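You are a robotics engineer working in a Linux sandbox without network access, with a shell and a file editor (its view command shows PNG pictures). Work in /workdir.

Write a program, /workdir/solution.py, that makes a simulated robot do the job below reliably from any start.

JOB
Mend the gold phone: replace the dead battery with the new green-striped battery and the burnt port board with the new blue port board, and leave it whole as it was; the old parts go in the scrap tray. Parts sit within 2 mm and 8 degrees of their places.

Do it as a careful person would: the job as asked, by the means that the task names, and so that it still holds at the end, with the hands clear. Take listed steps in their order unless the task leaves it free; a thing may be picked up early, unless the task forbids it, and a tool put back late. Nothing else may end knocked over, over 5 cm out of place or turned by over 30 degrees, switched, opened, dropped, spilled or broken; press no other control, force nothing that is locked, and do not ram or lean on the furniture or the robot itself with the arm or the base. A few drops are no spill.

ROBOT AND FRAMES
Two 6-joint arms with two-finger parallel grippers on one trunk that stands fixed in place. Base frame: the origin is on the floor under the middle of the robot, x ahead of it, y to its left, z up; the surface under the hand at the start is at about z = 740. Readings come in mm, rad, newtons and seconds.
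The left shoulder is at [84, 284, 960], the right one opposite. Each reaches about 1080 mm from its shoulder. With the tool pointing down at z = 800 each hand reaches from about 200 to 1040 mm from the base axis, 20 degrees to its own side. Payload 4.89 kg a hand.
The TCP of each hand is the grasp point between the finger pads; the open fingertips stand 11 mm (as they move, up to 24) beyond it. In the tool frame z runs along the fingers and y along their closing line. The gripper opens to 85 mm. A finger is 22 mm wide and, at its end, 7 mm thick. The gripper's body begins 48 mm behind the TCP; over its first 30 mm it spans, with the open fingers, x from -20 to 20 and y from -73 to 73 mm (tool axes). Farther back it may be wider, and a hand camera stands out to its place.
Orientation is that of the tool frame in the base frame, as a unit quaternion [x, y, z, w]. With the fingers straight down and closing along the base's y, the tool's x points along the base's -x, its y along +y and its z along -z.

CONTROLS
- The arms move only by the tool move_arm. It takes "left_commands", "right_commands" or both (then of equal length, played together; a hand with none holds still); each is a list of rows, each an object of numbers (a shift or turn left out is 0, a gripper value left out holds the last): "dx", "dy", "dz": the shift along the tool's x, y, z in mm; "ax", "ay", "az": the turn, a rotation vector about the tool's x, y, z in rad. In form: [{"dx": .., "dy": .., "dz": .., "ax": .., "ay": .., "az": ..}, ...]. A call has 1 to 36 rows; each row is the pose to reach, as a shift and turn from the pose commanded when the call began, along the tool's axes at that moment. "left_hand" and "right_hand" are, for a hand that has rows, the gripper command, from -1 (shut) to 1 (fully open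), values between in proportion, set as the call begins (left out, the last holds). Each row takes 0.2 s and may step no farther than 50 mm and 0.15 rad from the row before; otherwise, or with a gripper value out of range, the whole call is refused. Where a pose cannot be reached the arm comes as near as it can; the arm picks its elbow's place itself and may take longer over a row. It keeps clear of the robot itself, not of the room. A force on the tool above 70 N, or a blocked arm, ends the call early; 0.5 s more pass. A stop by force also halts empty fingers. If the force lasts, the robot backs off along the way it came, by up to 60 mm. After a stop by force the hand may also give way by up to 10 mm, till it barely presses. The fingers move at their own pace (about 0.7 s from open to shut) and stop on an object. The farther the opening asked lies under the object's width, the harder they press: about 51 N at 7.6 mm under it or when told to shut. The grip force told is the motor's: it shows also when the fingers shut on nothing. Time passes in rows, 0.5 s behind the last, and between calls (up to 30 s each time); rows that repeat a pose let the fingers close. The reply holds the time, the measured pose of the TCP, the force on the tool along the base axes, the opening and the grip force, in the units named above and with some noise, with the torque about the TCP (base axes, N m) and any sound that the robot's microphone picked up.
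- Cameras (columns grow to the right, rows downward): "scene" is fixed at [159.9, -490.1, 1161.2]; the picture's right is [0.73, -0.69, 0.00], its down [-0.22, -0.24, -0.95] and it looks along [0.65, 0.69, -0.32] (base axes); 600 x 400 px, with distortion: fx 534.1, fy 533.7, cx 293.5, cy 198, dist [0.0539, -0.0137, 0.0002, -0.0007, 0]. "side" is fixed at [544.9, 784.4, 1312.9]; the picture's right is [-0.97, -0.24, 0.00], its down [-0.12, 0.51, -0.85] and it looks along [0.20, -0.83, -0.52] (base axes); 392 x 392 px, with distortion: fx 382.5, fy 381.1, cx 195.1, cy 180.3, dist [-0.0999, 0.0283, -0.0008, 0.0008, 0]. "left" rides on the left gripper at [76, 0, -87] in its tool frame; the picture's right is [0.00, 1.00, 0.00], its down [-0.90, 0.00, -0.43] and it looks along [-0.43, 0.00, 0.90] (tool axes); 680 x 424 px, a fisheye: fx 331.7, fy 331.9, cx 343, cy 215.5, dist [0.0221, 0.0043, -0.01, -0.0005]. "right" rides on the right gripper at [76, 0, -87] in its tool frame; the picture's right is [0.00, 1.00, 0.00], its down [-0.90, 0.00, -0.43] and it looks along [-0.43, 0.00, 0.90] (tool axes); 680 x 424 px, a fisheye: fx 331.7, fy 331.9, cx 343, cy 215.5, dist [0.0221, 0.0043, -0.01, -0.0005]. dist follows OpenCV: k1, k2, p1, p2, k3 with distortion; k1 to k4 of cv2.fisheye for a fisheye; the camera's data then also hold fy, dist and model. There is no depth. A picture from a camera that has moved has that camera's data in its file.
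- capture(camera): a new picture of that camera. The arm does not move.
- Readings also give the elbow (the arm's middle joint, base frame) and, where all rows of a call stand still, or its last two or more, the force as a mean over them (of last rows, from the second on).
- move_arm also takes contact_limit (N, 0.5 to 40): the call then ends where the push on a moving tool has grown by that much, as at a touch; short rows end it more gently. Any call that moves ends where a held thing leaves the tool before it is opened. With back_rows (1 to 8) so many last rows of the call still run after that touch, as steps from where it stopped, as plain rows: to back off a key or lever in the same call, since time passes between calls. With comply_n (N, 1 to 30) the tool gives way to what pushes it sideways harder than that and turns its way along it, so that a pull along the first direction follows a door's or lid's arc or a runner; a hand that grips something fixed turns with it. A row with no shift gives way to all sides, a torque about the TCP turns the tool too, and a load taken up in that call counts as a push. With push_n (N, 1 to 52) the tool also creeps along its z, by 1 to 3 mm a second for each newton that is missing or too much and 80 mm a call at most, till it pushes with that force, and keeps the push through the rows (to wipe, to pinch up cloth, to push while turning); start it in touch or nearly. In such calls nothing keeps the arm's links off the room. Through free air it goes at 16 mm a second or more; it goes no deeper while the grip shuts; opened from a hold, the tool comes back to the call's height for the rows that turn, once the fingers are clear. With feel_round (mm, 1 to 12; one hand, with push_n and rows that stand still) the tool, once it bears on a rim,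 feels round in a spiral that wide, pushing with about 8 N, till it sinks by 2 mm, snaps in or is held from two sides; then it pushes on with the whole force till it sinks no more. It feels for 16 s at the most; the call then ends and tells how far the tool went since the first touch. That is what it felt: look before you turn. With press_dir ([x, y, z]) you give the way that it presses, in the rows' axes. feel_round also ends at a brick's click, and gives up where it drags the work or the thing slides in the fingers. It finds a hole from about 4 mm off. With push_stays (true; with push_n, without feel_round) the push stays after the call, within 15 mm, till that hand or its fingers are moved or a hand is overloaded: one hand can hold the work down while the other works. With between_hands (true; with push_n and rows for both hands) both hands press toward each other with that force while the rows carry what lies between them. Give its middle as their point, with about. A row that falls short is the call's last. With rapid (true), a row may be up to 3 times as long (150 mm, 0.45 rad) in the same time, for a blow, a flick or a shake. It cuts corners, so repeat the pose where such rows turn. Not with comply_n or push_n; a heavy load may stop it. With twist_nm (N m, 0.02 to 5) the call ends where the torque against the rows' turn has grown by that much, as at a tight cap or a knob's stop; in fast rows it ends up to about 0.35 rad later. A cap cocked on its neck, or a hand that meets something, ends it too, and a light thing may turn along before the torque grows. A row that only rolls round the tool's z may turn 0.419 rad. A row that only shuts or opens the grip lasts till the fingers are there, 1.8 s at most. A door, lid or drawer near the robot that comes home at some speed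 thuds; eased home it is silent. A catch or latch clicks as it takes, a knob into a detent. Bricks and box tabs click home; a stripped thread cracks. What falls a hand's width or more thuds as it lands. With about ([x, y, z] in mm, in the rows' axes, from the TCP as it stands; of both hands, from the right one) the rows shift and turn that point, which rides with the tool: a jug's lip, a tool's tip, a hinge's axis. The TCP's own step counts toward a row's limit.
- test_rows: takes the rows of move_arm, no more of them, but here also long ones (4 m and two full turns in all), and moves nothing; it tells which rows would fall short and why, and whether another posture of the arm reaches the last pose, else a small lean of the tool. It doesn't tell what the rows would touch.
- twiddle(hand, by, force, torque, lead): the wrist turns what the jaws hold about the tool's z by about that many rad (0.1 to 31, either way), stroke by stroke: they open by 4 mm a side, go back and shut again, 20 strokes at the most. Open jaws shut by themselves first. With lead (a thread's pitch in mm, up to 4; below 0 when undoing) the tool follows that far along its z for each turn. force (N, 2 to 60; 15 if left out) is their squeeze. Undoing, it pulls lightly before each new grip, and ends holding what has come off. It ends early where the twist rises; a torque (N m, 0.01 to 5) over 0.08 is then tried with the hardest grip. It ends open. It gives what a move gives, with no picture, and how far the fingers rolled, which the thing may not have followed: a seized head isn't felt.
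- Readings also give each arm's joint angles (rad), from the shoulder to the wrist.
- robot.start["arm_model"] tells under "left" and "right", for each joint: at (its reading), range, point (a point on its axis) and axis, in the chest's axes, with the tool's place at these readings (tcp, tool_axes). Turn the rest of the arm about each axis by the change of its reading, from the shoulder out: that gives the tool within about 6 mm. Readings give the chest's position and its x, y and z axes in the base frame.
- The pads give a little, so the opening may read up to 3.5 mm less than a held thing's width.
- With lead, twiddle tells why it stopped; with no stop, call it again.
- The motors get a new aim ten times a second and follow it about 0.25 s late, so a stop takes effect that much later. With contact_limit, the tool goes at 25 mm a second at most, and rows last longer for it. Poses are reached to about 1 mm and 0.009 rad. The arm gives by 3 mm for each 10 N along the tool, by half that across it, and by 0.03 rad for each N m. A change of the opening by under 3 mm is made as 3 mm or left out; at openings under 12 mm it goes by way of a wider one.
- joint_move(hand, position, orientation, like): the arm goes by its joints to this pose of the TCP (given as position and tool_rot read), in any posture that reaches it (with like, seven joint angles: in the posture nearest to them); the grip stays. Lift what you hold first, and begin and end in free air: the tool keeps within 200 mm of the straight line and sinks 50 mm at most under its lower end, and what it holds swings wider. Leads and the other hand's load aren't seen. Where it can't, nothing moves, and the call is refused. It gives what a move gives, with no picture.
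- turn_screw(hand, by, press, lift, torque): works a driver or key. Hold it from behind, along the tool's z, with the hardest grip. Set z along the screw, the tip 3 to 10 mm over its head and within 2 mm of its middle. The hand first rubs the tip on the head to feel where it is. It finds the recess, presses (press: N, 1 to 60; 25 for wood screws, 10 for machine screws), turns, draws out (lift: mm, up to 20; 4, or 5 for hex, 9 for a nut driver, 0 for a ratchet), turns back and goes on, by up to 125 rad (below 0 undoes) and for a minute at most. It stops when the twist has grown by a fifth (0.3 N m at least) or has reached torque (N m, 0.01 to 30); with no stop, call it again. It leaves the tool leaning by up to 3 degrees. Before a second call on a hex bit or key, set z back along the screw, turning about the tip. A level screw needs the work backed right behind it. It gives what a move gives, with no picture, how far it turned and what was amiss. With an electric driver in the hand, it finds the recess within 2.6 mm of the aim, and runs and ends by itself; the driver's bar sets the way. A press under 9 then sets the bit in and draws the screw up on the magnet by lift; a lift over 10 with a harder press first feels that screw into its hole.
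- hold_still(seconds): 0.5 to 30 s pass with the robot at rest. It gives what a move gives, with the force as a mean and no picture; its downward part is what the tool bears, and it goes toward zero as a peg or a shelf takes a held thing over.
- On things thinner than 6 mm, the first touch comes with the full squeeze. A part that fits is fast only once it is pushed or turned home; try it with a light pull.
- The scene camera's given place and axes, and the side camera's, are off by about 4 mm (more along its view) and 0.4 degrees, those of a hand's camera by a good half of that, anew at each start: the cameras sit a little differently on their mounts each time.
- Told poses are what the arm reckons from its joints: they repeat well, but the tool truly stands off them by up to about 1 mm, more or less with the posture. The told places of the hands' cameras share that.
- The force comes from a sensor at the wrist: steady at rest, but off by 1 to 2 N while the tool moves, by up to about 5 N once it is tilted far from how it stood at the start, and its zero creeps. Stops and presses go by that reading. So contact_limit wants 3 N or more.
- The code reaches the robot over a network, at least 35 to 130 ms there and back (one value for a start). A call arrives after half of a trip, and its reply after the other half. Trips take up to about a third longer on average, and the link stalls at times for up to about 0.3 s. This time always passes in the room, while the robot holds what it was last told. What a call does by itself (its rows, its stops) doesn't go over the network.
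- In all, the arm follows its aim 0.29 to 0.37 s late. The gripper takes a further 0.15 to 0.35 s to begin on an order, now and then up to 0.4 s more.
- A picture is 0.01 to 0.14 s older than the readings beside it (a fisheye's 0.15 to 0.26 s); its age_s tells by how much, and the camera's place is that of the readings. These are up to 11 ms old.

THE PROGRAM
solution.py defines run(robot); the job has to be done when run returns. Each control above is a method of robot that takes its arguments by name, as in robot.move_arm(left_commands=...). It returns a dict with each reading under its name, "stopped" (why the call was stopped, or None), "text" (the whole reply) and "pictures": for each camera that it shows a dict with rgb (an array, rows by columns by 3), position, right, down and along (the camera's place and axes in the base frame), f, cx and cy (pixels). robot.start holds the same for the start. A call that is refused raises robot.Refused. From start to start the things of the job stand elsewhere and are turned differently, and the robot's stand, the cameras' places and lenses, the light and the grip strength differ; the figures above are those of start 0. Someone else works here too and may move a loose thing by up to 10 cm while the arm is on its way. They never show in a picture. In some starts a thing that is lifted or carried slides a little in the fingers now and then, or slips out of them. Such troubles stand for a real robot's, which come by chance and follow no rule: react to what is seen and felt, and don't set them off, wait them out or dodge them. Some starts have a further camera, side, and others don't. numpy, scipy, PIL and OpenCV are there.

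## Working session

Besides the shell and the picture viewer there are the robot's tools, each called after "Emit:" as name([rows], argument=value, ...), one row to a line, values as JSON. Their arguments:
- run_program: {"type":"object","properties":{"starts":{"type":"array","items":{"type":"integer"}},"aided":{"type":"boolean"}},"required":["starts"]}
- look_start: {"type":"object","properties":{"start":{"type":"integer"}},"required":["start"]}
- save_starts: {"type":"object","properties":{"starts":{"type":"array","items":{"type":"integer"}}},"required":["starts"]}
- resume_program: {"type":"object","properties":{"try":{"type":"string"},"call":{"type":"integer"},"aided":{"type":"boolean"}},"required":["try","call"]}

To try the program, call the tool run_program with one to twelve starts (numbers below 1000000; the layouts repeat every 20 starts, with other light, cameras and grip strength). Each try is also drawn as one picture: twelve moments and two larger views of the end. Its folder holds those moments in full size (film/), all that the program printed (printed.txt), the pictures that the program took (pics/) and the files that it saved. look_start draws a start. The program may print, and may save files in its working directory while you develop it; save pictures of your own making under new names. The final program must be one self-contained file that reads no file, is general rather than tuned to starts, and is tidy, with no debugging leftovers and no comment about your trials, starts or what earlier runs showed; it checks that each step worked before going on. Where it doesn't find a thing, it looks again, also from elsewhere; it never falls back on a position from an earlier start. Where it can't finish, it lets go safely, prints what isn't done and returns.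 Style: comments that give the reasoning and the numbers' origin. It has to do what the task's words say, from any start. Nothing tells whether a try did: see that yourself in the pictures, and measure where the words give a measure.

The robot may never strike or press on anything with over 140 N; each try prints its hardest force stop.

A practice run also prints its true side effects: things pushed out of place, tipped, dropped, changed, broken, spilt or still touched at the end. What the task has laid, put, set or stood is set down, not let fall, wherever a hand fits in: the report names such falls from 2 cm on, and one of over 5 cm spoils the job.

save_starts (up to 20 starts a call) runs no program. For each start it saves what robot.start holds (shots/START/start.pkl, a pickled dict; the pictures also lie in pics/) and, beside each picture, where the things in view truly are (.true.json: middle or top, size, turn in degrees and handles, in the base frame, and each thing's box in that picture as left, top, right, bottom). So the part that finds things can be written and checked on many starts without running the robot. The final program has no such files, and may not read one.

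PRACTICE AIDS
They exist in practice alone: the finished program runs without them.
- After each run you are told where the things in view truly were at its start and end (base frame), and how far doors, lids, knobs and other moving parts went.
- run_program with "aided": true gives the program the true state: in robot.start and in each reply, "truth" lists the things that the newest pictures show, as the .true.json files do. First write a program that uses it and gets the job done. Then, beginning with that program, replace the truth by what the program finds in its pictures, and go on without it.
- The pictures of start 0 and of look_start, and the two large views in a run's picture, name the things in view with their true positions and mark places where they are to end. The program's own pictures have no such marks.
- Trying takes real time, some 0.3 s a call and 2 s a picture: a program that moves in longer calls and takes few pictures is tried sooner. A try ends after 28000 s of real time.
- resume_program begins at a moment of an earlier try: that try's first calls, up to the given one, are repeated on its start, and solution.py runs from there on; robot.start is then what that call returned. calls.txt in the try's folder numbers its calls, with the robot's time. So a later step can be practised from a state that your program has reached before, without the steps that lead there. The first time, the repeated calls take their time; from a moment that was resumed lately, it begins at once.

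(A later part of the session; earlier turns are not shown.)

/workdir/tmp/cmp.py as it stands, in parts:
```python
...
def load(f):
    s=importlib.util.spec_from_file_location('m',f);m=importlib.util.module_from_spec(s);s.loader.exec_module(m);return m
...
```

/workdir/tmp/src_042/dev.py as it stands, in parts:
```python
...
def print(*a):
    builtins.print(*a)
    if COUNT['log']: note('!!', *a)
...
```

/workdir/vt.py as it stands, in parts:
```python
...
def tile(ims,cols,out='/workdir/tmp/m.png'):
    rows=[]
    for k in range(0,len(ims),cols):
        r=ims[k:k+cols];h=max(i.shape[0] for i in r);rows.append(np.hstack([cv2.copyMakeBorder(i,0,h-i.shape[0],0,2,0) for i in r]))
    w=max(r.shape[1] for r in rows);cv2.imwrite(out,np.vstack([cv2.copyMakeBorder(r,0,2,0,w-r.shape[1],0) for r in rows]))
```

```bash
cd /workdir && cat src/b_vision.py
```

```text
# ---------------------------------------------------------------- seeing

def told_pose(picture):
    axes = np.column_stack([picture[key] for key in ('right', 'down', 'along')])
    return pose_of(Rotation.from_matrix(axes).as_matrix(), picture['position'])


def hand_eye(tools, cameras):
    """From pairs of told poses at several yaws: the camera's in the tool frame, and the tools' bias.

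    The arm's readings and the camera's places may be reckoned from origins a millimetre or two
    apart. Only turning the hand tells that from an offset of the camera on the hand.
    """
    rows = np.vstack([np.hstack([camera[:3, :3], np.eye(3, 2)]) for camera in cameras])
    gaps = np.concatenate([(tool - camera)[:3, 3] for tool, camera in zip(tools, cameras)])
    x = np.linalg.lstsq(rows, gaps, rcond=None)[0]
    turns = [(inverse(camera) @ tool)[:3, :3] for tool, camera in zip(tools, cameras)]
    return inverse(pose_of(Rotation.from_matrix(turns).mean().as_matrix(), x[:3])), np.array([*x[3:], 0.0])


class View:
    """A hand camera's picture with the fingers blanked out (NaN).

    `eye` is the camera's told pose in the tool frame, `mount` its true pose in its told frame.
    """

    def __init__(self, picture, eye, mount, opening):
        self.picture = picture
        self.told = told_pose(picture)
        self.camera = self.told @ mount
        self.tool = self.told @ inverse(eye)
        self.rgb = np.array(picture['rgb'], np.float32)
        tip = fingertips(opening)
        # A finger as (half width, distance from its pad's face, z): pad, knuckle and outer link.
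        finger = [(11, 1.5, tip), (11, 7, tip), (11, 1.5, tip - 37), (14, 16, tip - 20),
                  (20, 1.5, -48), (20, 36, tip - 42), (20, 50, -60)]
        for side in (-1, 1):
            corners = [(x, side * (opening / 2 + y), z) for half, y, z in finger for x in (-half, half)]
            pixels = self.pixels(apply(self.tool, corners)).clip(-2e3, 2e3)
            cv2.fillConvexPoly(self.rgb, cv2.convexHull(np.int32(np.round(pixels))), (np.nan,) * 3)

    def pixels(self, points, camera=None):
        """Where points of the base frame show, by OpenCV's fisheye model."""
        lens = self.picture
        x, y, z = np.moveaxis(apply(inverse(self.camera if camera is None else camera), points), -1, 0)
        off_axis = np.hypot(x, y) + 1e-9
        angle = np.arctan2(off_axis, z)
        scale = angle * np.polyval([*lens['dist'][::-1], 1.0], angle ** 2) / off_axis
        scale[angle > 1.1] = 1e3    # beyond the lens's round field: send it off the picture
        return np.stack([lens['cx'] + lens['f'] * scale * x, lens['cy'] + lens['fy'] * scale * y], -1)

    def colours(self, grid):
        """The colours at a 2-D grid of points; NaN where they are out of view."""
        where = np.clip(self.pixels(grid), -1e4, 1e4).astype(np.float32)
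        return cv2.remap(self.rgb, where[..., 0], where[..., 1], cv2.INTER_CUBIC, borderValue=(np.nan,) * 3)

    def plan(self, frame, half_x, half_y, cell):
        """The plane z = 0 of the frame as a map: rows run along its x, columns along its y."""
        return self.colours(apply(frame, grid_of(half_x, half_y, cell)))


def grid_of(half_x, half_y, cell):
    x, y = (cell * np.arange(-round(half / cell), round(half / cell) + 1) for half in (half_x, half_y))
    return np.stack([*np.meshgrid(x, y, indexing='ij'), np.zeros((len(x), len(y)))], -1)


Patch = namedtuple('Patch', 'x0 x1 y0 y1 colour z corner', defaults=(0.0, 0.0))


def border_of(patch):
    """Points on a patch's border, each with its outward normal."""
    x0, x1, y0, y1, _, z, corner = patch
    centres = np.array([(x1 - corner, y0 + corner, z), (x1 - corner, y1 - corner, z),
                        (x0 + corner, y1 - corner, z), (x0 + corner, y0 + corner, z)], float)
    margin = 0.0 if corner else 0.9    # blur rounds a sharp corner over about 2 pixels
    for side, (a, b) in enumerate(zip(centres, np.roll(centres, -1, axis=0))):
        length = np.linalg.norm(b - a)
        places = []
        if length > 2 * margin:
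            count = int(np.clip(length / 1.2, 3, 30))
            places += [(a + (b - a) * way / length, 0) for way in np.linspace(margin, length - margin, count)]
        if corner:
            places += [(b, angle) for angle in (15, 45, 75)]
        for centre, angle in places:
            normal = level(0, 0, 0, 90 * side + angle)[:3, 0]
            yield centre + corner * normal, normal


class Looks:
    """A thing seen from above, as coloured rectangles with rounded corners, later ones on top.

    `solids` have side walls and make the outline; `prints` lie flat on them and have sharp
    borders; `stains` (text, speckles) only tint the template.
    """

    def __init__(self, solids, prints=(), stains=()):
        solids, prints, stains = ([Patch(*patch) for patch in kind] for kind in (solids, prints, stains))
        self.patches = solids + prints + stains
        self.half = np.abs([patch[:4] for patch in solids]).reshape(-1, 2, 2).max(axis=(0, 2))
        self.radius = float(np.hypot(*self.half))
        self.marked = bool(prints or stains)
        self.plain = len({patch.colour for patch in self.patches}) == 1
        edges = [(*edge, patch in solids) for patch in solids + prints for edge in border_of(patch)]
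        points, normals, solid = map(np.array, zip(*edges))
        inside, outside = self.paint(points - 0.2 * normals), self.paint(points + 0.2 * normals)
        # A border counts if its colour step, summed over the channels, stands well out of the grain.
        shows = np.isnan(outside[:, 0]) | (np.abs(outside - inside).sum(axis=1) > 40)
        self.points, self.normals, self.solid = points[shows], normals[shows], solid[shows]
        self.step = (outside - inside)[shows]    # NaN on the outline: any ground may lie there

    def paint(self, points, ground=np.nan):
        colours = np.empty(points.shape, np.float32)
        colours[...] = ground
        x, y = points[..., 0], points[..., 1]
        for x0, x1, y0, y1, colour, _, corner in self.patches:
            beyond = np.hypot(x - np.clip(x, x0 + corner, x1 - corner),
                              y - np.clip(y, y0 + corner, y1 - corner))
            colours[beyond <= corner] = colour
        return colours


def find_edges(view, looks, pose, reach):
    """Seek the model's edges along their normals: (indices, offsets, weights, how many were sought)."""
    points, normals = apply(pose, looks.points), looks.normals @ pose[:3, :3].T
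    sight = view.camera[:3, 3] - points
    # A wall that faces the camera shows as a second edge; up to a slope of 0.08 it is too thin to matter.
    use = np.flatnonzero(~looks.solid | ((sight * normals).sum(axis=1) < 0.08 * sight @ pose[:3, 2]))
    points, normals = points[use], normals[use]
    tick = 0.1
    offsets = tick * np.arange(-round(reach / tick) - 10, round(reach / tick) + 11)
    lines = points[:, None] + offsets[None, :, None] * normals[:, None]
    along = np.cross(normals, pose[:3, 2])[:, None]
    profile = np.mean([view.colours(lines + side * along) for side in (-0.4, 0.0, 0.4)], axis=0)
    seen = np.isfinite(profile).all(axis=(1, 2))
    if not seen.any():
        return use[seen], np.zeros(0), np.zeros(0), len(use)
    # Hidden edges don't count against the model, as long as half of it is in view.
    sought, use, profile = max(seen.sum(), len(use) / 2), use[seen], profile[seen]
    # The slope is smoothed over 0.3 mm, about one pixel at the working distance.
    slope = np.gradient(cv2.GaussianBlur(profile, (19, 1), 0.3 / tick), tick, axis=1)[:, 10:-10]
    step = looks.step[use]
    known = ~np.isnan(step[:, 0])
    strength = np.linalg.norm(slope, axis=2)
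    way = step[known] / np.linalg.norm(step[known], axis=1, keepdims=True)
    strength[known] = np.einsum('ijk,ik->ij', slope[known], way)
    offsets = offsets[10:-10]
    peaks = np.zeros_like(strength)
    middle = strength[:, 1:-1]
    peaks[:, 1:-1] = middle * ((middle > strength[:, :-2]) & (middle >= strength[:, 2:]))
    best = np.argmax(peaks * np.exp(-0.5 * (offsets / reach) ** 2), axis=1)
    rows = np.arange(len(use))
    height = peaks[rows, best]
    # Grain alone makes slopes of about 10 grey levels a mm.
    found = height > 14
    rows, best, height = rows[found], best[found], height[found]
    left, right = strength[rows, best - 1], strength[rows, best + 1]
    fine = 0.5 * tick * (left - right) / (left + right - 2 * height)
    return use[found], offsets[best] + fine, np.minimum(height / 60, 1.0), sought


# The ways in which a fit may move a model: along its x, y and z, and about them.
FIXED, FLAT, LEVEL, FREE = (0,) * 6, (1, 1, 0, 0, 0, 1), (1, 1, 1, 0, 0, 1), (1,) * 6


def fit(views, looks, pose, reaches=(1.6, 1.0, 0.7), free=FLAT):
    """Move the model onto the edges in the views: (pose, share of the edges that agree).

    Each round seeks the edges within a shorter reach. They agree within 0.4 mm, about a pixel.
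    """
    # The small diagonal keeps a direction that no edge shows where it was.
    damping = np.diag((0.05, 0.05, 0.002, 0.01, 0.01, 0.05))
    for reach in reaches:
        edges = [find_edges(view, looks, pose, reach) for view in views]
        index, offset, weight, sought = (np.hstack(each) for each in zip(*edges))
        counts = [len(each[0]) for each in edges]
        cameras = np.repeat([view.camera[:3, 3] for view in views], counts, axis=0)
        point, normal = looks.points[index], looks.normals[index]
        # An edge that rises seems to shift away from the camera.
        sight = point - apply(inverse(pose), cameras)
        pull = normal - np.outer((sight * normal).sum(axis=1) / sight[:, 2], (0, 0, 1))
        lever = free * np.hstack([pull, np.cross(point, pull) / looks.radius])
        change = np.zeros(6)
        for _ in range(8):
            miss = offset - lever @ change
            trust = weight / (1 + (miss / (0.25 * reach)) ** 2) ** 2
            change = np.linalg.solve(lever.T * trust @ lever + damping, lever.T * trust @ offset)
        pose = pose @ pose_of(Rotation.from_rotvec(change[3:] / looks.radius).as_matrix(), change[:3])
    return pose, np.sum(np.abs(offset - lever @ change) < 0.4) / max(sought.sum(), 1)


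def likeness(plan, templates):
    """The best normalised correlation with any of the templates (zero mean, one size) at each place."""
    rows, columns = templates[0].shape[:2]
    mean, square = (box(plan, -1, (columns, rows), anchor=(0, 0))[:1 - rows, :1 - columns]
                    for box in (cv2.boxFilter, cv2.sqrBoxFilter))
    spread = rows * columns * np.maximum(square - mean ** 2, 0.0).sum(axis=2)
    scores = []
    for template in templates:
        energy = np.sum(template ** 2)
        # Light and shade explain a contrast of 0.5 to 1.5 times the model's; beyond that the score falls.
        gain = np.clip(np.sqrt(spread / energy), 0.5, 1.5)
        scores.append(2 * cv2.matchTemplate(plan, template, cv2.TM_CCORR) / (gain * energy + spread / gain))
    return np.max(scores, axis=0)


def seek(view, looks, guess, reach, turn, outline):
    """Match the model within reach mm and turn degrees of the guess: the likeliest poses, best first.

    Without its outline, only its markings are matched; those tell it on cluttered ground.
    """
    pixel = (view.camera[2, 3] - guess[2, 3]) / view.picture['f']
    # Cells are no finer than pixels, and no finer than it takes: 40 across the thing or 200 across the reach.
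    cell = max(pixel, min(looks.radius / 20, reach / 100))
    margin = 2.0 + 2 * cell if outline else -1.5
    half = reach + looks.radius + margin
    plan = view.plan(guess, half, half, cell)
    seen = np.isfinite(plan).all(axis=2)
    if not seen.any():
        return []
    plan[~seen] = usual = np.median(plan[seen], axis=0)
    plan = cv2.GaussianBlur(plan, (0, 0), 0.7)
    middle = (len(plan) - 1) / 2
    # The thing may lie on the mat, which fills most of any view, or on something grey or dark.
    grid = grid_of(*(looks.half + margin), cell)
    grounds = (usual, GREY, BLACK) if outline else (looks.patches[0].colour,)
    templates = [cv2.GaussianBlur(looks.paint(grid, ground), (0, 0), 0.9) for ground in grounds]
    templates = [template - template.mean(axis=(0, 1)) for template in templates]
    # From one angle to the next, the thing's ends move by 3 cells.
    steps = int(np.ceil(np.radians(turn) * looks.radius / (3 * cell)))
    hits = []
    for yaw in np.linspace(-turn, turn, 2 * steps + 1):
        turned = cv2.warpAffine(plan, cv2.getRotationMatrix2D((middle, middle), yaw, 1.0), seen.shape,
                                flags=cv2.INTER_LINEAR | cv2.WARP_INVERSE_MAP)
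        score = likeness(turned, templates)
        x, y = (cell * (np.arange(count) - (count - 1) / 2) for count in score.shape)
        score[np.hypot(x[:, None], y) > reach] = -1.0
        for _ in range(3):
            row, column = np.unravel_index(np.argmax(score), score.shape)
            hits.append((score[row, column], guess @ level(0, 0, 0, yaw) @ level(x[row], y[column], 0)))
            cv2.circle(score, (int(column), int(row)), int(looks.radius / cell), -1.0, cv2.FILLED)
    # The bar is low, since each of these is put to a harder test afterwards.
    best = []
    for score, pose in sorted(hits, key=lambda hit: -hit[0]):
        if score < 0.15 or len(best) == 12:
            break
        if not any(alike(pose, other, looks.half.min(), 30) for other in best):
            best.append(pose)
    return best


def resemblance(view, looks, pose):
    """How well what shows at this pose agrees with the model, up to 1: (in colour, in pattern)."""
    cell = max(0.4, looks.radius / 60)
    grid = grid_of(*looks.half, cell)
    plan, model = view.colours(apply(pose, grid)), looks.paint(grid)
    inside = cv2.erode(np.uint8(np.isfinite(model[..., 0])), np.ones((5, 5), np.uint8), borderValue=0) > 0
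    use = inside & np.isfinite(plan[..., 0])
    if use.sum() <= 0.4 * inside.sum():
        return 0.0, 0.0
    plan, model = plan[use], cv2.GaussianBlur(np.nan_to_num(model), (0, 0), 0.7)[use]
    # The model is dimmed or brightened as a whole; a plain one is known by its hue, however it is
    # shaded. 15 % of error in a pixel is still a fair match.
    gain = plan.sum(axis=1, keepdims=True) / model.sum(axis=1, keepdims=True)
    gain = np.clip(gain if looks.plain else np.median(gain), 0.45, 1.5)
    error = np.linalg.norm(plan - gain * model, axis=1) / np.linalg.norm(plan + gain * model + 20, axis=1)
    # The pattern is what is left when light that changes evenly across the thing is taken out.
    x, y, _ = grid[use].T
    light = np.column_stack([np.ones_like(x), x, y, x * x, y * y])
    seen, meant = (each - light @ np.linalg.lstsq(light, each, rcond=None)[0] for each in (plan, model))
    pattern = np.sum(seen * meant) / (np.linalg.norm(seen) * np.linalg.norm(meant) + 1e-9)
    return np.mean(np.exp(-(error / 0.15) ** 2)), pattern


Match = namedtuple('Match', 'score share side pose')


def confirm(views, side, rough, free):
    """Fit the model from a rough pose: a list of the one match if colours, pattern and ends bear it out."""
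    looks = side.looks
    pose, share = fit(views, looks, rough, (3.0, 1.6, 1.0, 0.7), free)
    colour, pattern = resemblance(views[0], looks, pose)
    if share > .45 and pattern > .2 and len(views) == 1: note('   cand', round(share, 2), round(colour, 2), round(pattern, 2), np.round(pose[:3, 3], 1), round(yaw_of(pose), 1), side.whole.sides.index(side))  # DEV
    # A clear view of the right thing gives about 0.9 in each; these bars leave room for a far or tilted one.
    if share < 0.2 or colour < 0.4 or (pattern < 0.3 and not looks.plain):
        return []
    if looks.plain:
        pattern = -0.3    # a plain back fits the face's outline too, so it has to lose where markings show
    # Slid by a quarter of its length, a part keeps under 3/4 of its edges; a rib or a rim keeps them all.
    slide = np.eye(3)[np.argmax(looks.half)] * looks.half.max() / 2
    slid = max(fit(views, looks, pose @ level(*way), (0.7,), FIXED)[1] for way in (slide, -slide))
    if slid > 0.85 * share:
        return []
    # Where the views leave the tilt open, the lesser is to win.
    return [Match(share + colour + pattern - 0.003 * tilt_of(pose), share, side, pose)]


def level_matches(view, sides, guesses, reach, turn):
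    """Where any of these sides of a part shows near the guesses, lying about level; the best first."""
    matches = []
    for side, guess in product(sides, guesses):
        guess = at_height(guess, max(guess[2, 3], BENCH + side.thickness))    # on an edge it stands higher
        roughs = [guess, *seek(view, side.looks, guess, reach, turn, outline=True)]
        if side.looks.marked:
            roughs += seek(view, side.looks, guess, reach, turn, outline=False)[:4]
        matches += [match for rough in roughs for match in confirm([view], side, rough, LEVEL)]
    # Of two ways round that look alike, the one nearer the guess is to win.
    matches.sort(key=lambda match: 0.15 * abs(yaw_of(inverse(guesses[0]) @ match.pose)) / 180 - match.score)
    distinct = []
    for match in matches:
        if not any(other.side is match.side and alike(other.pose, match.pose, 5, 20) for other in distinct):
            distinct.append(match)
    return distinct


def tilted_matches(views, match, heights):
    """The match, found in the first view, at whatever height and tilt all the views agree."""
    camera = views[0].camera[:3, 3]
    ray = match.pose[:3, 3] - camera
    # A fit makes up for about 0.2 rad of tilt, so it is begun at steps of twice that.
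    tilts = [Rotation.from_rotvec((x, y, 0)).as_matrix() for x, y in product((0, -0.4, 0.4), repeat=2)]
    roughs = [pose_of(match.pose[:3, :3] @ tilt, camera + ray * (z - camera[2]) / ray[2])
              for z, tilt in product(heights, tilts)]
    fits = [fit(views, match.side.looks, rough, (3.0, 1.6), FREE) for rough in roughs]
    fits.sort(key=lambda each: -each[1])
    return [found for pose, _ in fits[:5] for found in confirm(views, match.side, pose, FREE)]


def edge_pixels(view, looks, pose):
    """The model's edges as found in the picture: (model points, pixels, unit normals there, weights)."""
    pose = fit([view], looks, pose)[0]
    index, offset, weight, _ = find_edges(view, looks, pose, 0.7)
    points, normals = looks.points[index], looks.normals[index]
    found = points + offset[:, None] * normals
    pixels = view.pixels(apply(pose, found))
    along = view.pixels(apply(pose, found + 0.1 * np.cross(normals, (0, 0, 1)))) - pixels
    across = along[:, ::-1] * (-1, 1) / np.linalg.norm(along, axis=1, keepdims=True)
    return points, pixels, across, weight / (1 + (offset / 0.25) ** 2)


def calibrate(views, looks, poses, height):
    """Explain all views at once: (the camera's mount, the thing's pose, share of the edges that agree).

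    `poses` are the thing's poses as each view has them with the told mount, which is some
    millimetres off. The views differ in place, yaw and pitch, so that this error shows
    differently in each; the thing's height is known by touch.
    """
    start = at_height(poses[0], height)

    def model(x):
        return pose_of(Rotation.from_rotvec(x[3:6]).as_matrix(), x[:3]), start @ level(x[6], x[7], 0.0, x[8])

    def misses(x, edges):
        mount, pose = model(x)
        # The mount's stated scatter is about 3 mm and 0.005 rad. The edges of one view share
        # the error of the arm's pose, so each counts as good to 3 pixels only.
        terms = [x[:3] / 3, x[3:6] / 0.005]
        for view, (points, pixels, across, weight) in zip(views, edges):
            miss = view.pixels(apply(pose, points), view.told @ mount) - pixels
            terms.append(weight * (miss * across).sum(axis=1) / 3)
        return np.concatenate(terms)

    x = np.zeros(9)
    x[:3] = (inverse(views[0].told) @ views[0].camera)[:3, 3]
    for _ in range(3):
        edges = [edge_pixels(view, looks, pose) for view, pose in zip(views, poses)]
        x = least_squares(misses, x, x_scale='jac', args=(edges,)).x
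        mount, pose = model(x)
        for view in views:
            view.camera = view.told @ mount
        poses = [pose] * len(views)
    note('calibrate', np.round(x * (1, 1, 1, 100, 100, 100, 1, 1, 1), 2), 3 * np.median(np.abs(misses(x, edges))))  # DEV
    return mount, pose, np.median([fit([view], looks, pose, (0.7,), FIXED)[1] for view in views])
```

```bash
cd /workdir && wc -l runs/042_start46/calls.txt && tail -n 260 runs/042_start46/calls.txt | cut -c1-170 | head -150; ls runs/042_start46/pics | tail -5
```

```text
668 runs/042_start46/calls.txt
409 767.5 s capture
410 768.6 s move_arm
411 769.5 s move_arm
412 770.4 s move_arm
413 773.0 s move_arm
414 774.7 s move_arm
415 775.7 s move_arm
416 778.0 s move_arm
417 778.1 s capture
418 782.4 s move_arm
419 783.4 s move_arm
420 784.3 s move_arm
421 785.1 s move_arm
422 787.4 s move_arm
423 788.8 s move_arm
424 789.9 s move_arm
425 790.8 s move_arm
426 791.6 s move_arm
427 794.8 s move_arm
428 795.8 s move_arm
429 800.4 s move_arm
430 800.5 s capture
431 803.2 s move_arm
432 803.2 s capture
433 806.2 s move_arm
434 806.3 s capture
435 807.2 s move_arm
436 808.1 s move_arm
437 808.9 s move_arm
438 811.6 s move_arm
439 813.3 s move_arm
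440 813.4 s capture
441 815.0 s move_arm
442 818.3 s move_arm
443 818.4 s capture
444 819.5 s move_arm
445 820.3 s move_arm
446 821.2 s move_arm
447 823.5 s move_arm
448 825.6 s move_arm
449 826.6 s move_arm
450 831.1 s move_arm
451 831.2 s capture
452 836.4 s move_arm
453 837.5 s move_arm
454 838.3 s move_arm
455 839.2 s move_arm
456 841.3 s move_arm
457 843.0 s move_arm
458 844.0 s move_arm
459 845.3 s move_arm
460 846.1 s move_arm
461 847.0 s move_arm
462 847.9 s move_arm
463 850.8 s move_arm
464 851.9 s move_arm
465 856.1 s move_arm
466 856.2 s capture
467 859.3 s move_arm
468 859.4 s capture
469 862.5 s move_arm
470 862.5 s capture
471 863.4 s move_arm
472 864.3 s move_arm
473 865.2 s move_arm
474 867.4 s move_arm
475 869.3 s move_arm
476 869.4 s capture
477 871.1 s move_arm
478 874.3 s move_arm
479 874.4 s capture
480 875.5 s move_arm
481 876.4 s move_arm
482 877.2 s move_arm
483 878.8 s move_arm
484 884.6 s move_arm
485 885.7 s move_arm
486 886.6 s move_arm
487 887.4 s move_arm
488 888.9 s move_arm
489 890.6 s move_arm
490 891.7 s move_arm
491 896.1 s move_arm
492 896.2 s capture
493 897.9 s move_arm
494 899.9 s move_arm
495 900.0 s capture
496 905.1 s move_arm
497 905.2 s capture
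498 909.6 s move_arm
499 909.7 s capture
500 912.4 s move_arm
501 912.5 s capture
502 915.3 s move_arm
503 915.4 s capture
504 919.9 s move_arm
505 919.9 s capture
506 924.7 s move_arm
507 924.8 s capture
508 925.7 s move_arm
509 926.6 s move_arm
510 927.4 s move_arm
511 929.7 s move_arm
512 931.6 s move_arm
513 931.6 s capture
514 933.3 s move_arm
515 936.6 s move_arm
516 938.9 s move_arm
517 939.7 s move_arm
518 940.6 s move_arm
519 943.4 s move_arm
520 945.0 s move_arm
521 946.1 s move_arm
522 949.2 s move_arm
523 949.3 s capture
524 952.3 s move_arm
525 952.4 s capture
526 955.5 s move_arm
527 955.6 s capture
528 956.5 s move_arm
529 957.4 s move_arm
530 958.2 s move_arm
531 960.8 s move_arm
532 963.1 s move_arm
533 963.2 s capture
534 964.9 s move_arm
535 968.1 s move_arm
536 968.2 s capture
537 969.3 s move_arm
538 970.3 s move_arm
539 971.1 s move_arm
540 972.6 s move_arm
541 978.4 s move_arm
542 979.5 s move_arm
543 980.4 s move_arm
544 981.2 s move_arm
545 982.9 s move_arm
546 984.0 s move_arm
547 987.4 s move_arm
548 989.7 s move_arm
549 990.5 s move_arm
550 991.4 s move_arm
551 994.5 s move_arm
552 996.2 s move_arm
553 997.2 s move_arm
554 999.9 s move_arm
555 1000.0 s capture
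556 1003.1 s move_arm
557 1003.2 s capture
558 1005.9 s move_arm
718_left.png
720_left.json
720_left.png
722_left.json
722_left.png
```

```bash
cd /workdir && python - <<'E'
import json,glob,os,numpy as np
fs=sorted(glob.glob('runs/042_start46/pics/*_left.json'),key=lambda f:int(os.path.basename(f).split('_')[0]))
for f in fs[-60:]:
    d=json.load(open(f));print(os.path.basename(f),np.round(d['position'],1),np.round(d['along'],2))
E
```

```text
557_left.json [710.5 145.9 887.3] [ 0.43  0.   -0.91]
564_left.json [709.3 146.2 876.8] [ 0.43  0.   -0.9 ]
574_left.json [ 553.4  291.4 1039.8] [ 0.1   0.   -0.99]
576_left.json [529.5 140.5 905. ] [ 0.1   0.   -0.99]
578_left.json [457.5 136.3 859.3] [ 0.43  0.02 -0.9 ]
584_left.json [455.4 136.4 848. ] [ 0.43  0.03 -0.9 ]
587_left.json [709.1 144.4 884.6] [ 0.43  0.02 -0.9 ]
607_left.json [584.1 347.1 904.8] [ 0.1 -0.  -1. ]
609_left.json [ 555.1  291.7 1039.6] [ 0.1  0.  -1. ]
611_left.json [584.5 346.8 905.4] [ 0.1   0.01 -1.  ]
613_left.json [510.8 341.9 859.7] [ 0.43  0.02 -0.9 ]
619_left.json [511.4 342.9 848.8] [ 0.43  0.03 -0.9 ]
624_left.json [759.  173.9 905.5] [ 0.09  0.   -1.  ]
626_left.json [759.3 172.4 969.7] [ 0.09  0.   -1.  ]
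629_left.json [726.3 206.  905.6] [ 0.09  0.04 -1.  ]
631_left.json [ 554.6  290.6 1040.1] [ 0.09  0.01 -1.  ]
633_left.json [726.9 206.7 905.1] [ 0.09  0.04 -1.  ]
635_left.json [726.8 206.3 904.9] [ 0.09  0.04 -1.  ]
637_left.json [789.7 174.  905.4] [ 0.09  0.04 -1.  ]
639_left.json [745.9 275.1 905.6] [ 0.09  0.04 -1.  ]
641_left.json [727.9 206.7 970.4] [ 0.08  0.04 -1.  ]
643_left.json [727.9 207.  905.7] [ 0.08  0.04 -1.  ]
645_left.json [791.1 174.4 905.8] [ 0.08  0.04 -1.  ]
647_left.json [745.5 275.1 904.9] [ 0.09  0.04 -0.99]
649_left.json [727.6 206.6 905. ] [ 0.09  0.04 -1.  ]
651_left.json [790.  171.9 905.1] [ 0.09  0.04 -1.  ]
653_left.json [747.9 274.8 905.5] [ 0.09  0.04 -1.  ]
655_left.json [716.6 201.3 905.1] [ 0.1  0.  -1. ]
657_left.json [774.1 153.7 905.5] [-0.01  0.1  -1.  ]
660_left.json [770.1 262.8 904.8] [ 0.1   0.01 -1.  ]
662_left.json [799.9 239.  970.4] [ 0.09  0.04 -1.  ]
664_left.json [730.  206.7 905.2] [ 0.09  0.03 -1.  ]
666_left.json [787.6 169.4 905.2] [ 0.09  0.03 -1.  ]
668_left.json [753.  273.3 905.7] [ 0.09  0.03 -1.  ]
670_left.json [752.6 182.6 905.3] [-0.05 -0.08 -1.  ]
672_left.json [676.9 175.3 904.9] [-0.05 -0.08 -1.  ]
674_left.json [767.8 112.4 904.9] [-0.05 -0.08 -1.  ]
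676_left.json [724.1 207.4 904.8] [ 0.09  0.03 -1.  ]
678_left.json [786.7 168.8 905.8] [ 0.09  0.03 -1.  ]
680_left.json [752.4 273.3 905.7] [ 0.09  0.03 -1.  ]
682_left.json [739.3 217.6 905.1] [ 0.03 -0.09 -1.  ]
685_left.json [698.5 157.  905.2] [ 0.03 -0.09 -1.  ]
687_left.json [800.3 193.4 905.3] [ 0.03 -0.09 -1.  ]
689_left.json [ 700.2  129.8 1080. ] [ 0.09  0.   -1.  ]
691_left.json [726.7 212.5 904.9] [ 0.08  0.05 -1.  ]
693_left.json [792.3 176.6 905.5] [ 0.08  0.05 -1.  ]
695_left.json [743.4 276.1 905. ] [ 0.09  0.04 -1.  ]
697_left.json [ 699.    30.2 1080.4] [ 0.   0.1 -1. ]
699_left.json [721.2 210.9 905. ] [ 0.08  0.05 -1.  ]
701_left.json [793.2 180.8 905.2] [ 0.08  0.04 -1.  ]
703_left.json [739.8 276.7 904.9] [ 0.09  0.05 -0.99]
705_left.json [799.1 -62.7 904.7] [ 0.    0.1  -0.99]
707_left.json [799.6 -22.7 904.6] [-0.   0.1 -1. ]
709_left.json [789.4 -21.9 904.6] [-0.   0.1 -1. ]
712_left.json [ 540.4  300.3 1078.8] [ 0.09  0.   -1.  ]
714_left.json [728.  211.7 904.9] [ 0.08  0.05 -1.  ]
716_left.json [794.  183.3 905.1] [ 0.08  0.05 -1.  ]
718_left.json [736.2 277.8 905.4] [ 0.08  0.05 -1.  ]
720_left.json [ 540.8  -20.8 1080. ] [ 0.09  0.   -1.  ]
722_left.json [ 760.1  399.9 1079.8] [-0.   0.1 -1. ]
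```

```bash
cd /workdir && python - <<'E'
import json,glob,os,numpy as np,cv2
fs=sorted(glob.glob('runs/042_start46/pics/*_left.json'),key=lambda f:int(os.path.basename(f).split('_')[0]))
for f in fs[-78:-58]:
    d=json.load(open(f));print(os.path.basename(f),np.round(d['position'],1),np.round(d['along'],2))
E
sed -n 555,668p runs/042_start46/calls.txt | tr '\n' ';' | cut -c1-3000; ls runs/042_start46/pics | sort -n | tail -200 | grep png | tr '\n' ' '
```

```text
478_left.json [ 553.8  291.3 1039.1] [ 0.1  0.  -1. ]
480_left.json [596.4 344.1 904.1] [ 0.09 -0.   -1.  ]
482_left.json [526.3 340.7 858.8] [ 0.43  0.02 -0.9 ]
488_left.json [525.7 341.3 848.2] [ 0.44  0.01 -0.9 ]
491_left.json [700.7 147.3 885.8] [ 0.43  0.01 -0.9 ]
499_left.json [770.1 148.1 905.3] [ 0.   0.1 -1. ]
515_left.json [ 557.   291.9 1041.4] [ 0.09  0.01 -1.  ]
517_left.json [530.4 140.7 906.2] [ 0.09  0.01 -1.  ]
519_left.json [455.9 136.7 858.9] [ 0.43  0.03 -0.9 ]
525_left.json [456.8 137.4 849.9] [ 0.43  0.02 -0.9 ]
528_left.json [710.4 146.  885.6] [ 0.43  0.01 -0.9 ]
542_left.json [784.2 147.2 905.3] [-0.    0.09 -1.  ]
545_left.json [783.5 146.  905.5] [-0.    0.09 -1.  ]
547_left.json [ 556.3  291.6 1040.9] [ 0.09  0.   -1.  ]
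549_left.json [785.  145.4 905.1] [-0.01  0.1  -1.  ]
551_left.json [783.6 146.  904.5] [ 0.   0.1 -1. ]
553_left.json [799.3 191.5 904.5] [ 0.    0.09 -1.  ]
555_left.json [729.1 191.  905.1] [ 0.1 -0.  -1. ]
557_left.json [710.5 145.9 887.3] [ 0.43  0.   -0.91]
564_left.json [709.3 146.2 876.8] [ 0.43  0.   -0.9 ]
555 1000.0 s capture;556 1003.1 s move_arm;557 1003.2 s capture;558 1005.9 s move_arm;559 1006.0 s capture;560 1009.1 s move_arm;561 1009.2 s capture;562 1010.0 s move_arm;563 1010.9 s move_arm;564 1011.8 s move_arm;565 1014.2 s move_arm;566 1016.1 s move_arm;567 1016.2 s capture;568 1017.9 s move_arm;569 1020.3 s move_arm;570 1021.3 s move_arm;571 1025.0 s move_arm;572 1025.1 s capture;573 1028.0 s move_arm;574 1028.1 s capture;575 1034.8 s move_arm;576 1034.9 s capture;577 1038.4 s move_arm;578 1038.5 s capture;579 1041.5 s move_arm;580 1041.6 s capture;581 1044.1 s move_arm;582 1044.2 s capture;583 1046.9 s move_arm;584 1047.0 s capture;585 1049.5 s move_arm;586 1049.5 s capture;587 1054.8 s move_arm;588 1054.9 s capture;589 1061.3 s move_arm;590 1061.4 s capture;591 1064.1 s move_arm;592 1064.2 s capture;593 1066.7 s move_arm;594 1066.8 s capture;595 1074.0 s move_arm;596 1074.0 s capture;597 1076.8 s move_arm;598 1076.9 s capture;599 1079.3 s move_arm;600 1079.4 s capture;601 1083.9 s move_arm;602 1084.0 s capture;603 1089.1 s move_arm;604 1089.2 s capture;605 1093.7 s move_arm;606 1093.8 s capture;607 1098.9 s move_arm;608 1099.0 s capture;609 1106.2 s move_arm;610 1106.3 s capture;611 1109.1 s move_arm;612 1109.2 s capture;613 1111.7 s move_arm;614 1111.8 s capture;615 1121.1 s move_arm;616 1121.2 s capture;617 1124.0 s move_arm;618 1124.0 s capture;619 1126.5 s move_arm;620 1126.6 s capture;621 1138.0 s move_arm;622 1138.1 s capture;623 1140.9 s move_arm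;624 1141.0 s capture;625 1143.4 s move_arm;626 1143.5 s capture;627 1151.0 s move_arm;628 1151.1 s capture;629 1153.9 s move_arm;630 1154.0 s capture;631 1156.5 s move_arm;632 1156.6 s capture;633 1161.4 s move_arm;634 1161.5 s capture;635 1168.6 s move_arm;636 1168.7 s capture;637 1171.4 s move_arm;638 1171.5 s capture;639 1174.0 s move_arm;640 1174.1 s capture;641 1181.0 s move_arm;642 1181.0 s capture;643 1188.7 s move_arm;644 1188.8 s capture;645 1191.7 s move_arm;646 1191.8 s capture;647 1194.3 s move_arm;648 1194.4 s capture;649 1201.3 s move_arm;650 1201.4 s capture;651 1204.1 s move_arm;652 1204.2 s capture;653 1206.3 s move_arm;654 1206.4 s capture;655 1214.7 s move_arm;656 1214.8 s capture;657 1222.2 s move_arm;658 1222.3 s capture;659 1225.1 s move_arm;660 1225.2 s capture;661 1227.6 s move_arm;662 1227.7 s capture;663 1234.9 s move_arm;664 1235.0 s capture;665 1244.0 s move_arm;666 1244.1 s capture;667 1249.6 s move_arm;668 1250.5 s move_arm;
364_left.png 373_left.png 375_left.png 377_left.png 383_left.png 386_left.png 398_left.png 406_left.png 408_left.png 410_left.png 412_left.png 414_left.png 417_left.png 423_left.png 426_left.png 434_left.png 442_left.png 445_left.png 447_left.png 453_left.png 456_left.png 464_left.png 478_left.png 480_left.png 482_left.png 488_left.png 491_left.png 499_left.png 515_left.png 517_left.png 519_left.png 525_left.png 528_left.png 542_left.png 545_left.png 547_left.png 549_left.png 551_left.png 553_left.png 555_left.png 557_left.png 564_left.png 574_left.png 576_left.png 578_left.png 584_left.png 587_left.png 607_left.png 609_left.png 611_left.png 613_left.png 619_left.png 624_left.png 626_left.png 629_left.png 631_left.png 633_left.png 635_left.png 637_left.png 639_left.png 641_left.png 643_left.png 645_left.png 647_left.png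 649_left.png 651_left.png 653_left.png 655_left.png 657_left.png 660_left.png 662_left.png 664_left.png 666_left.png 668_left.png 670_left.png 672_left.png 674_left.png 676_left.png 678_left.png 680_left.png 682_left.png 685_left.png 687_left.png 689_left.png 691_left.png 693_left.png 695_left.png 697_left.png 699_left.png 701_left.png 703_left.png 705_left.png 707_left.png 709_left.png 712_left.png 714_left.png 716_left.png 718_left.png 720_left.png 722_left.png 
```

```bash
cd /workdir && cat > crops.py <<'E'
# python crops.py RUN cols x0 y0 x1 y1 scale n n n ...
import sys,cv2,numpy as np
from vt import tile
run,cols=sys.argv[1],int(sys.argv[2]);x0,y0,x1,y1=map(int,sys.argv[3:7]);s=float(sys.argv[7])
ims=[]
for n in sys.argv[8:]:
    im=cv2.imread(f'runs/{run}/pics/{int(n):03d}_left.png')[y0:y1,x0:x1]
    im=cv2.resize(im,None,fx=s,fy=s,interpolation=cv2.INTER_CUBIC);cv2.putText(im,n,(4,16),0,.6,(0,255,255),2);ims.append(im)
tile(ims,cols)
E
python crops.py 042_start46 4 200 80 490 380 1.4 517 519 525 528 542 557 564 576 578 584 587 607
```

```text
(no output)
```

View /workdir/tmp/m.png

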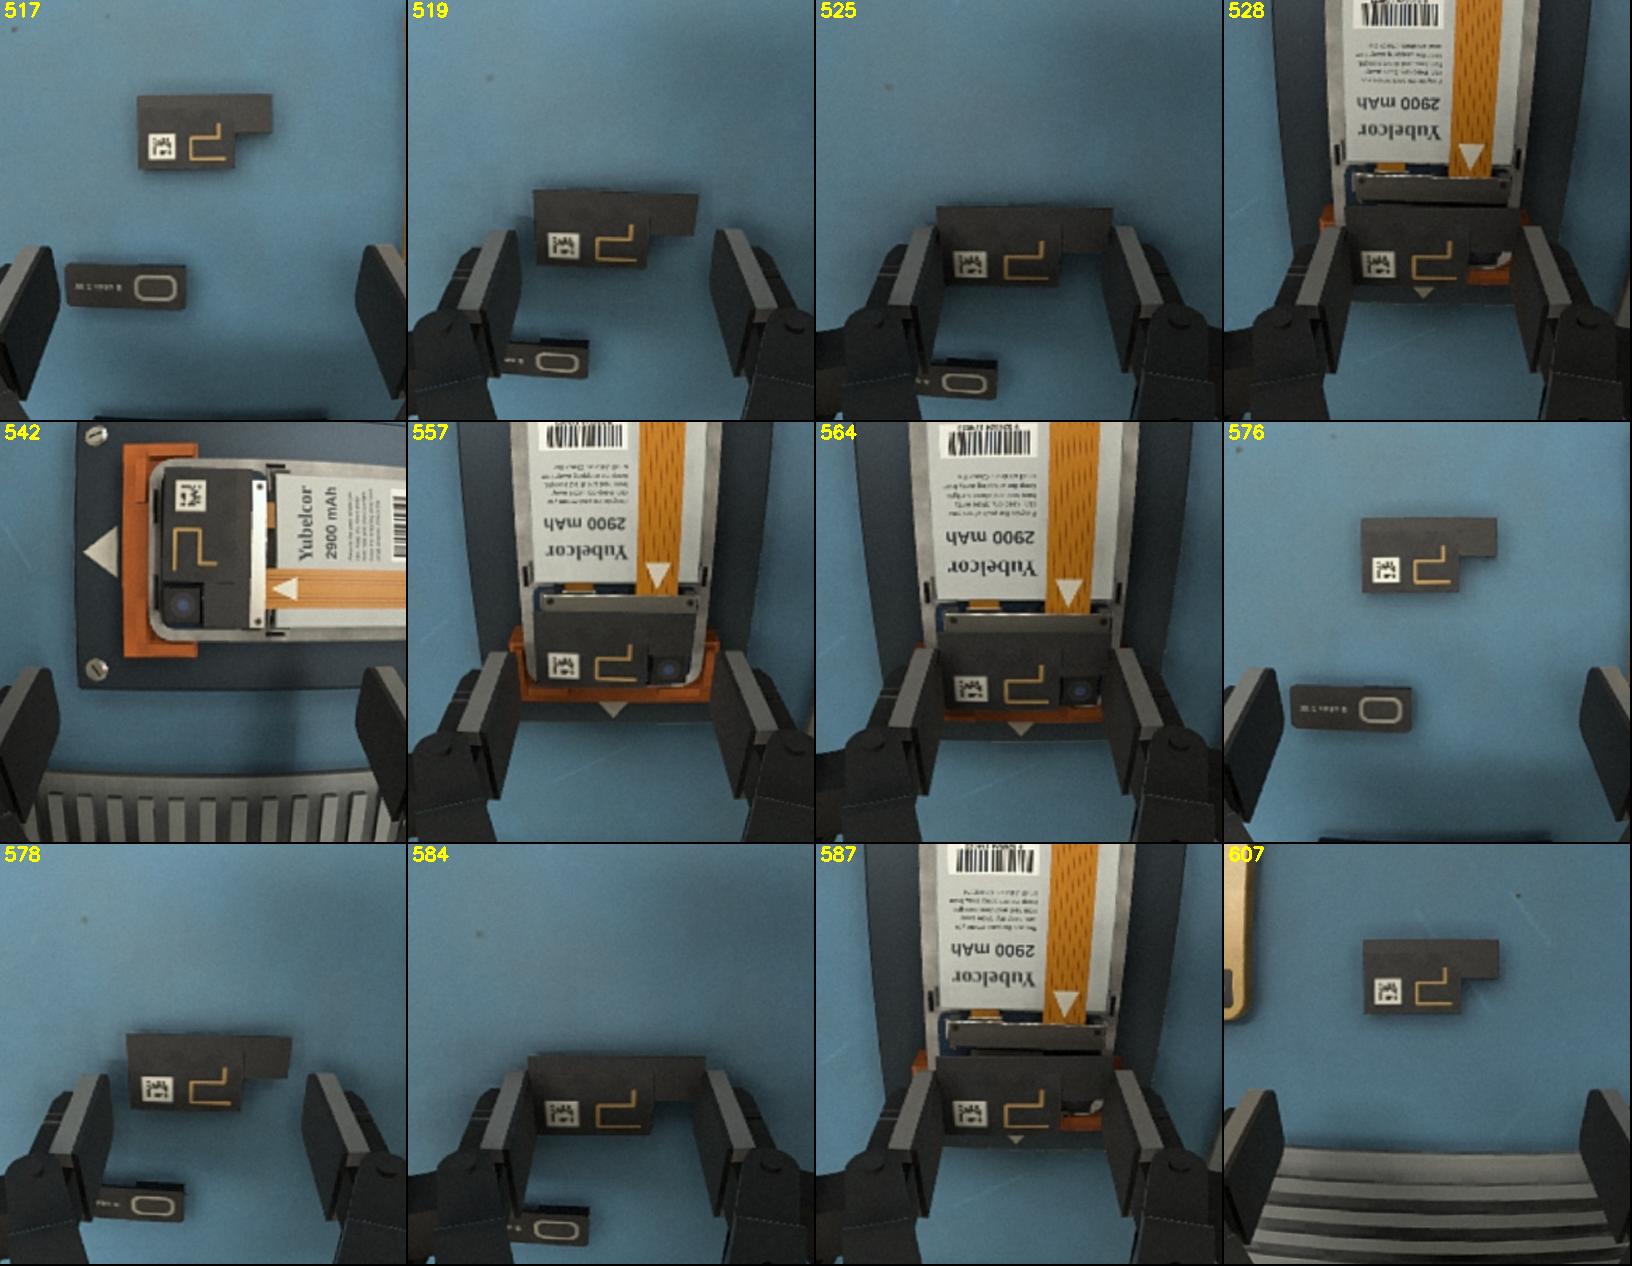

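```bash
cd /workdir && python crops.py 042_start46 3 270 80 450 260 3 499 542 545 549 551 553 && cp tmp/m.png tmp/m1.png && python crops.py 042_start46 3 200 60 500 330 1.8 613 619 624 629 637 639 655 657 660
```

```text
(no output)
```

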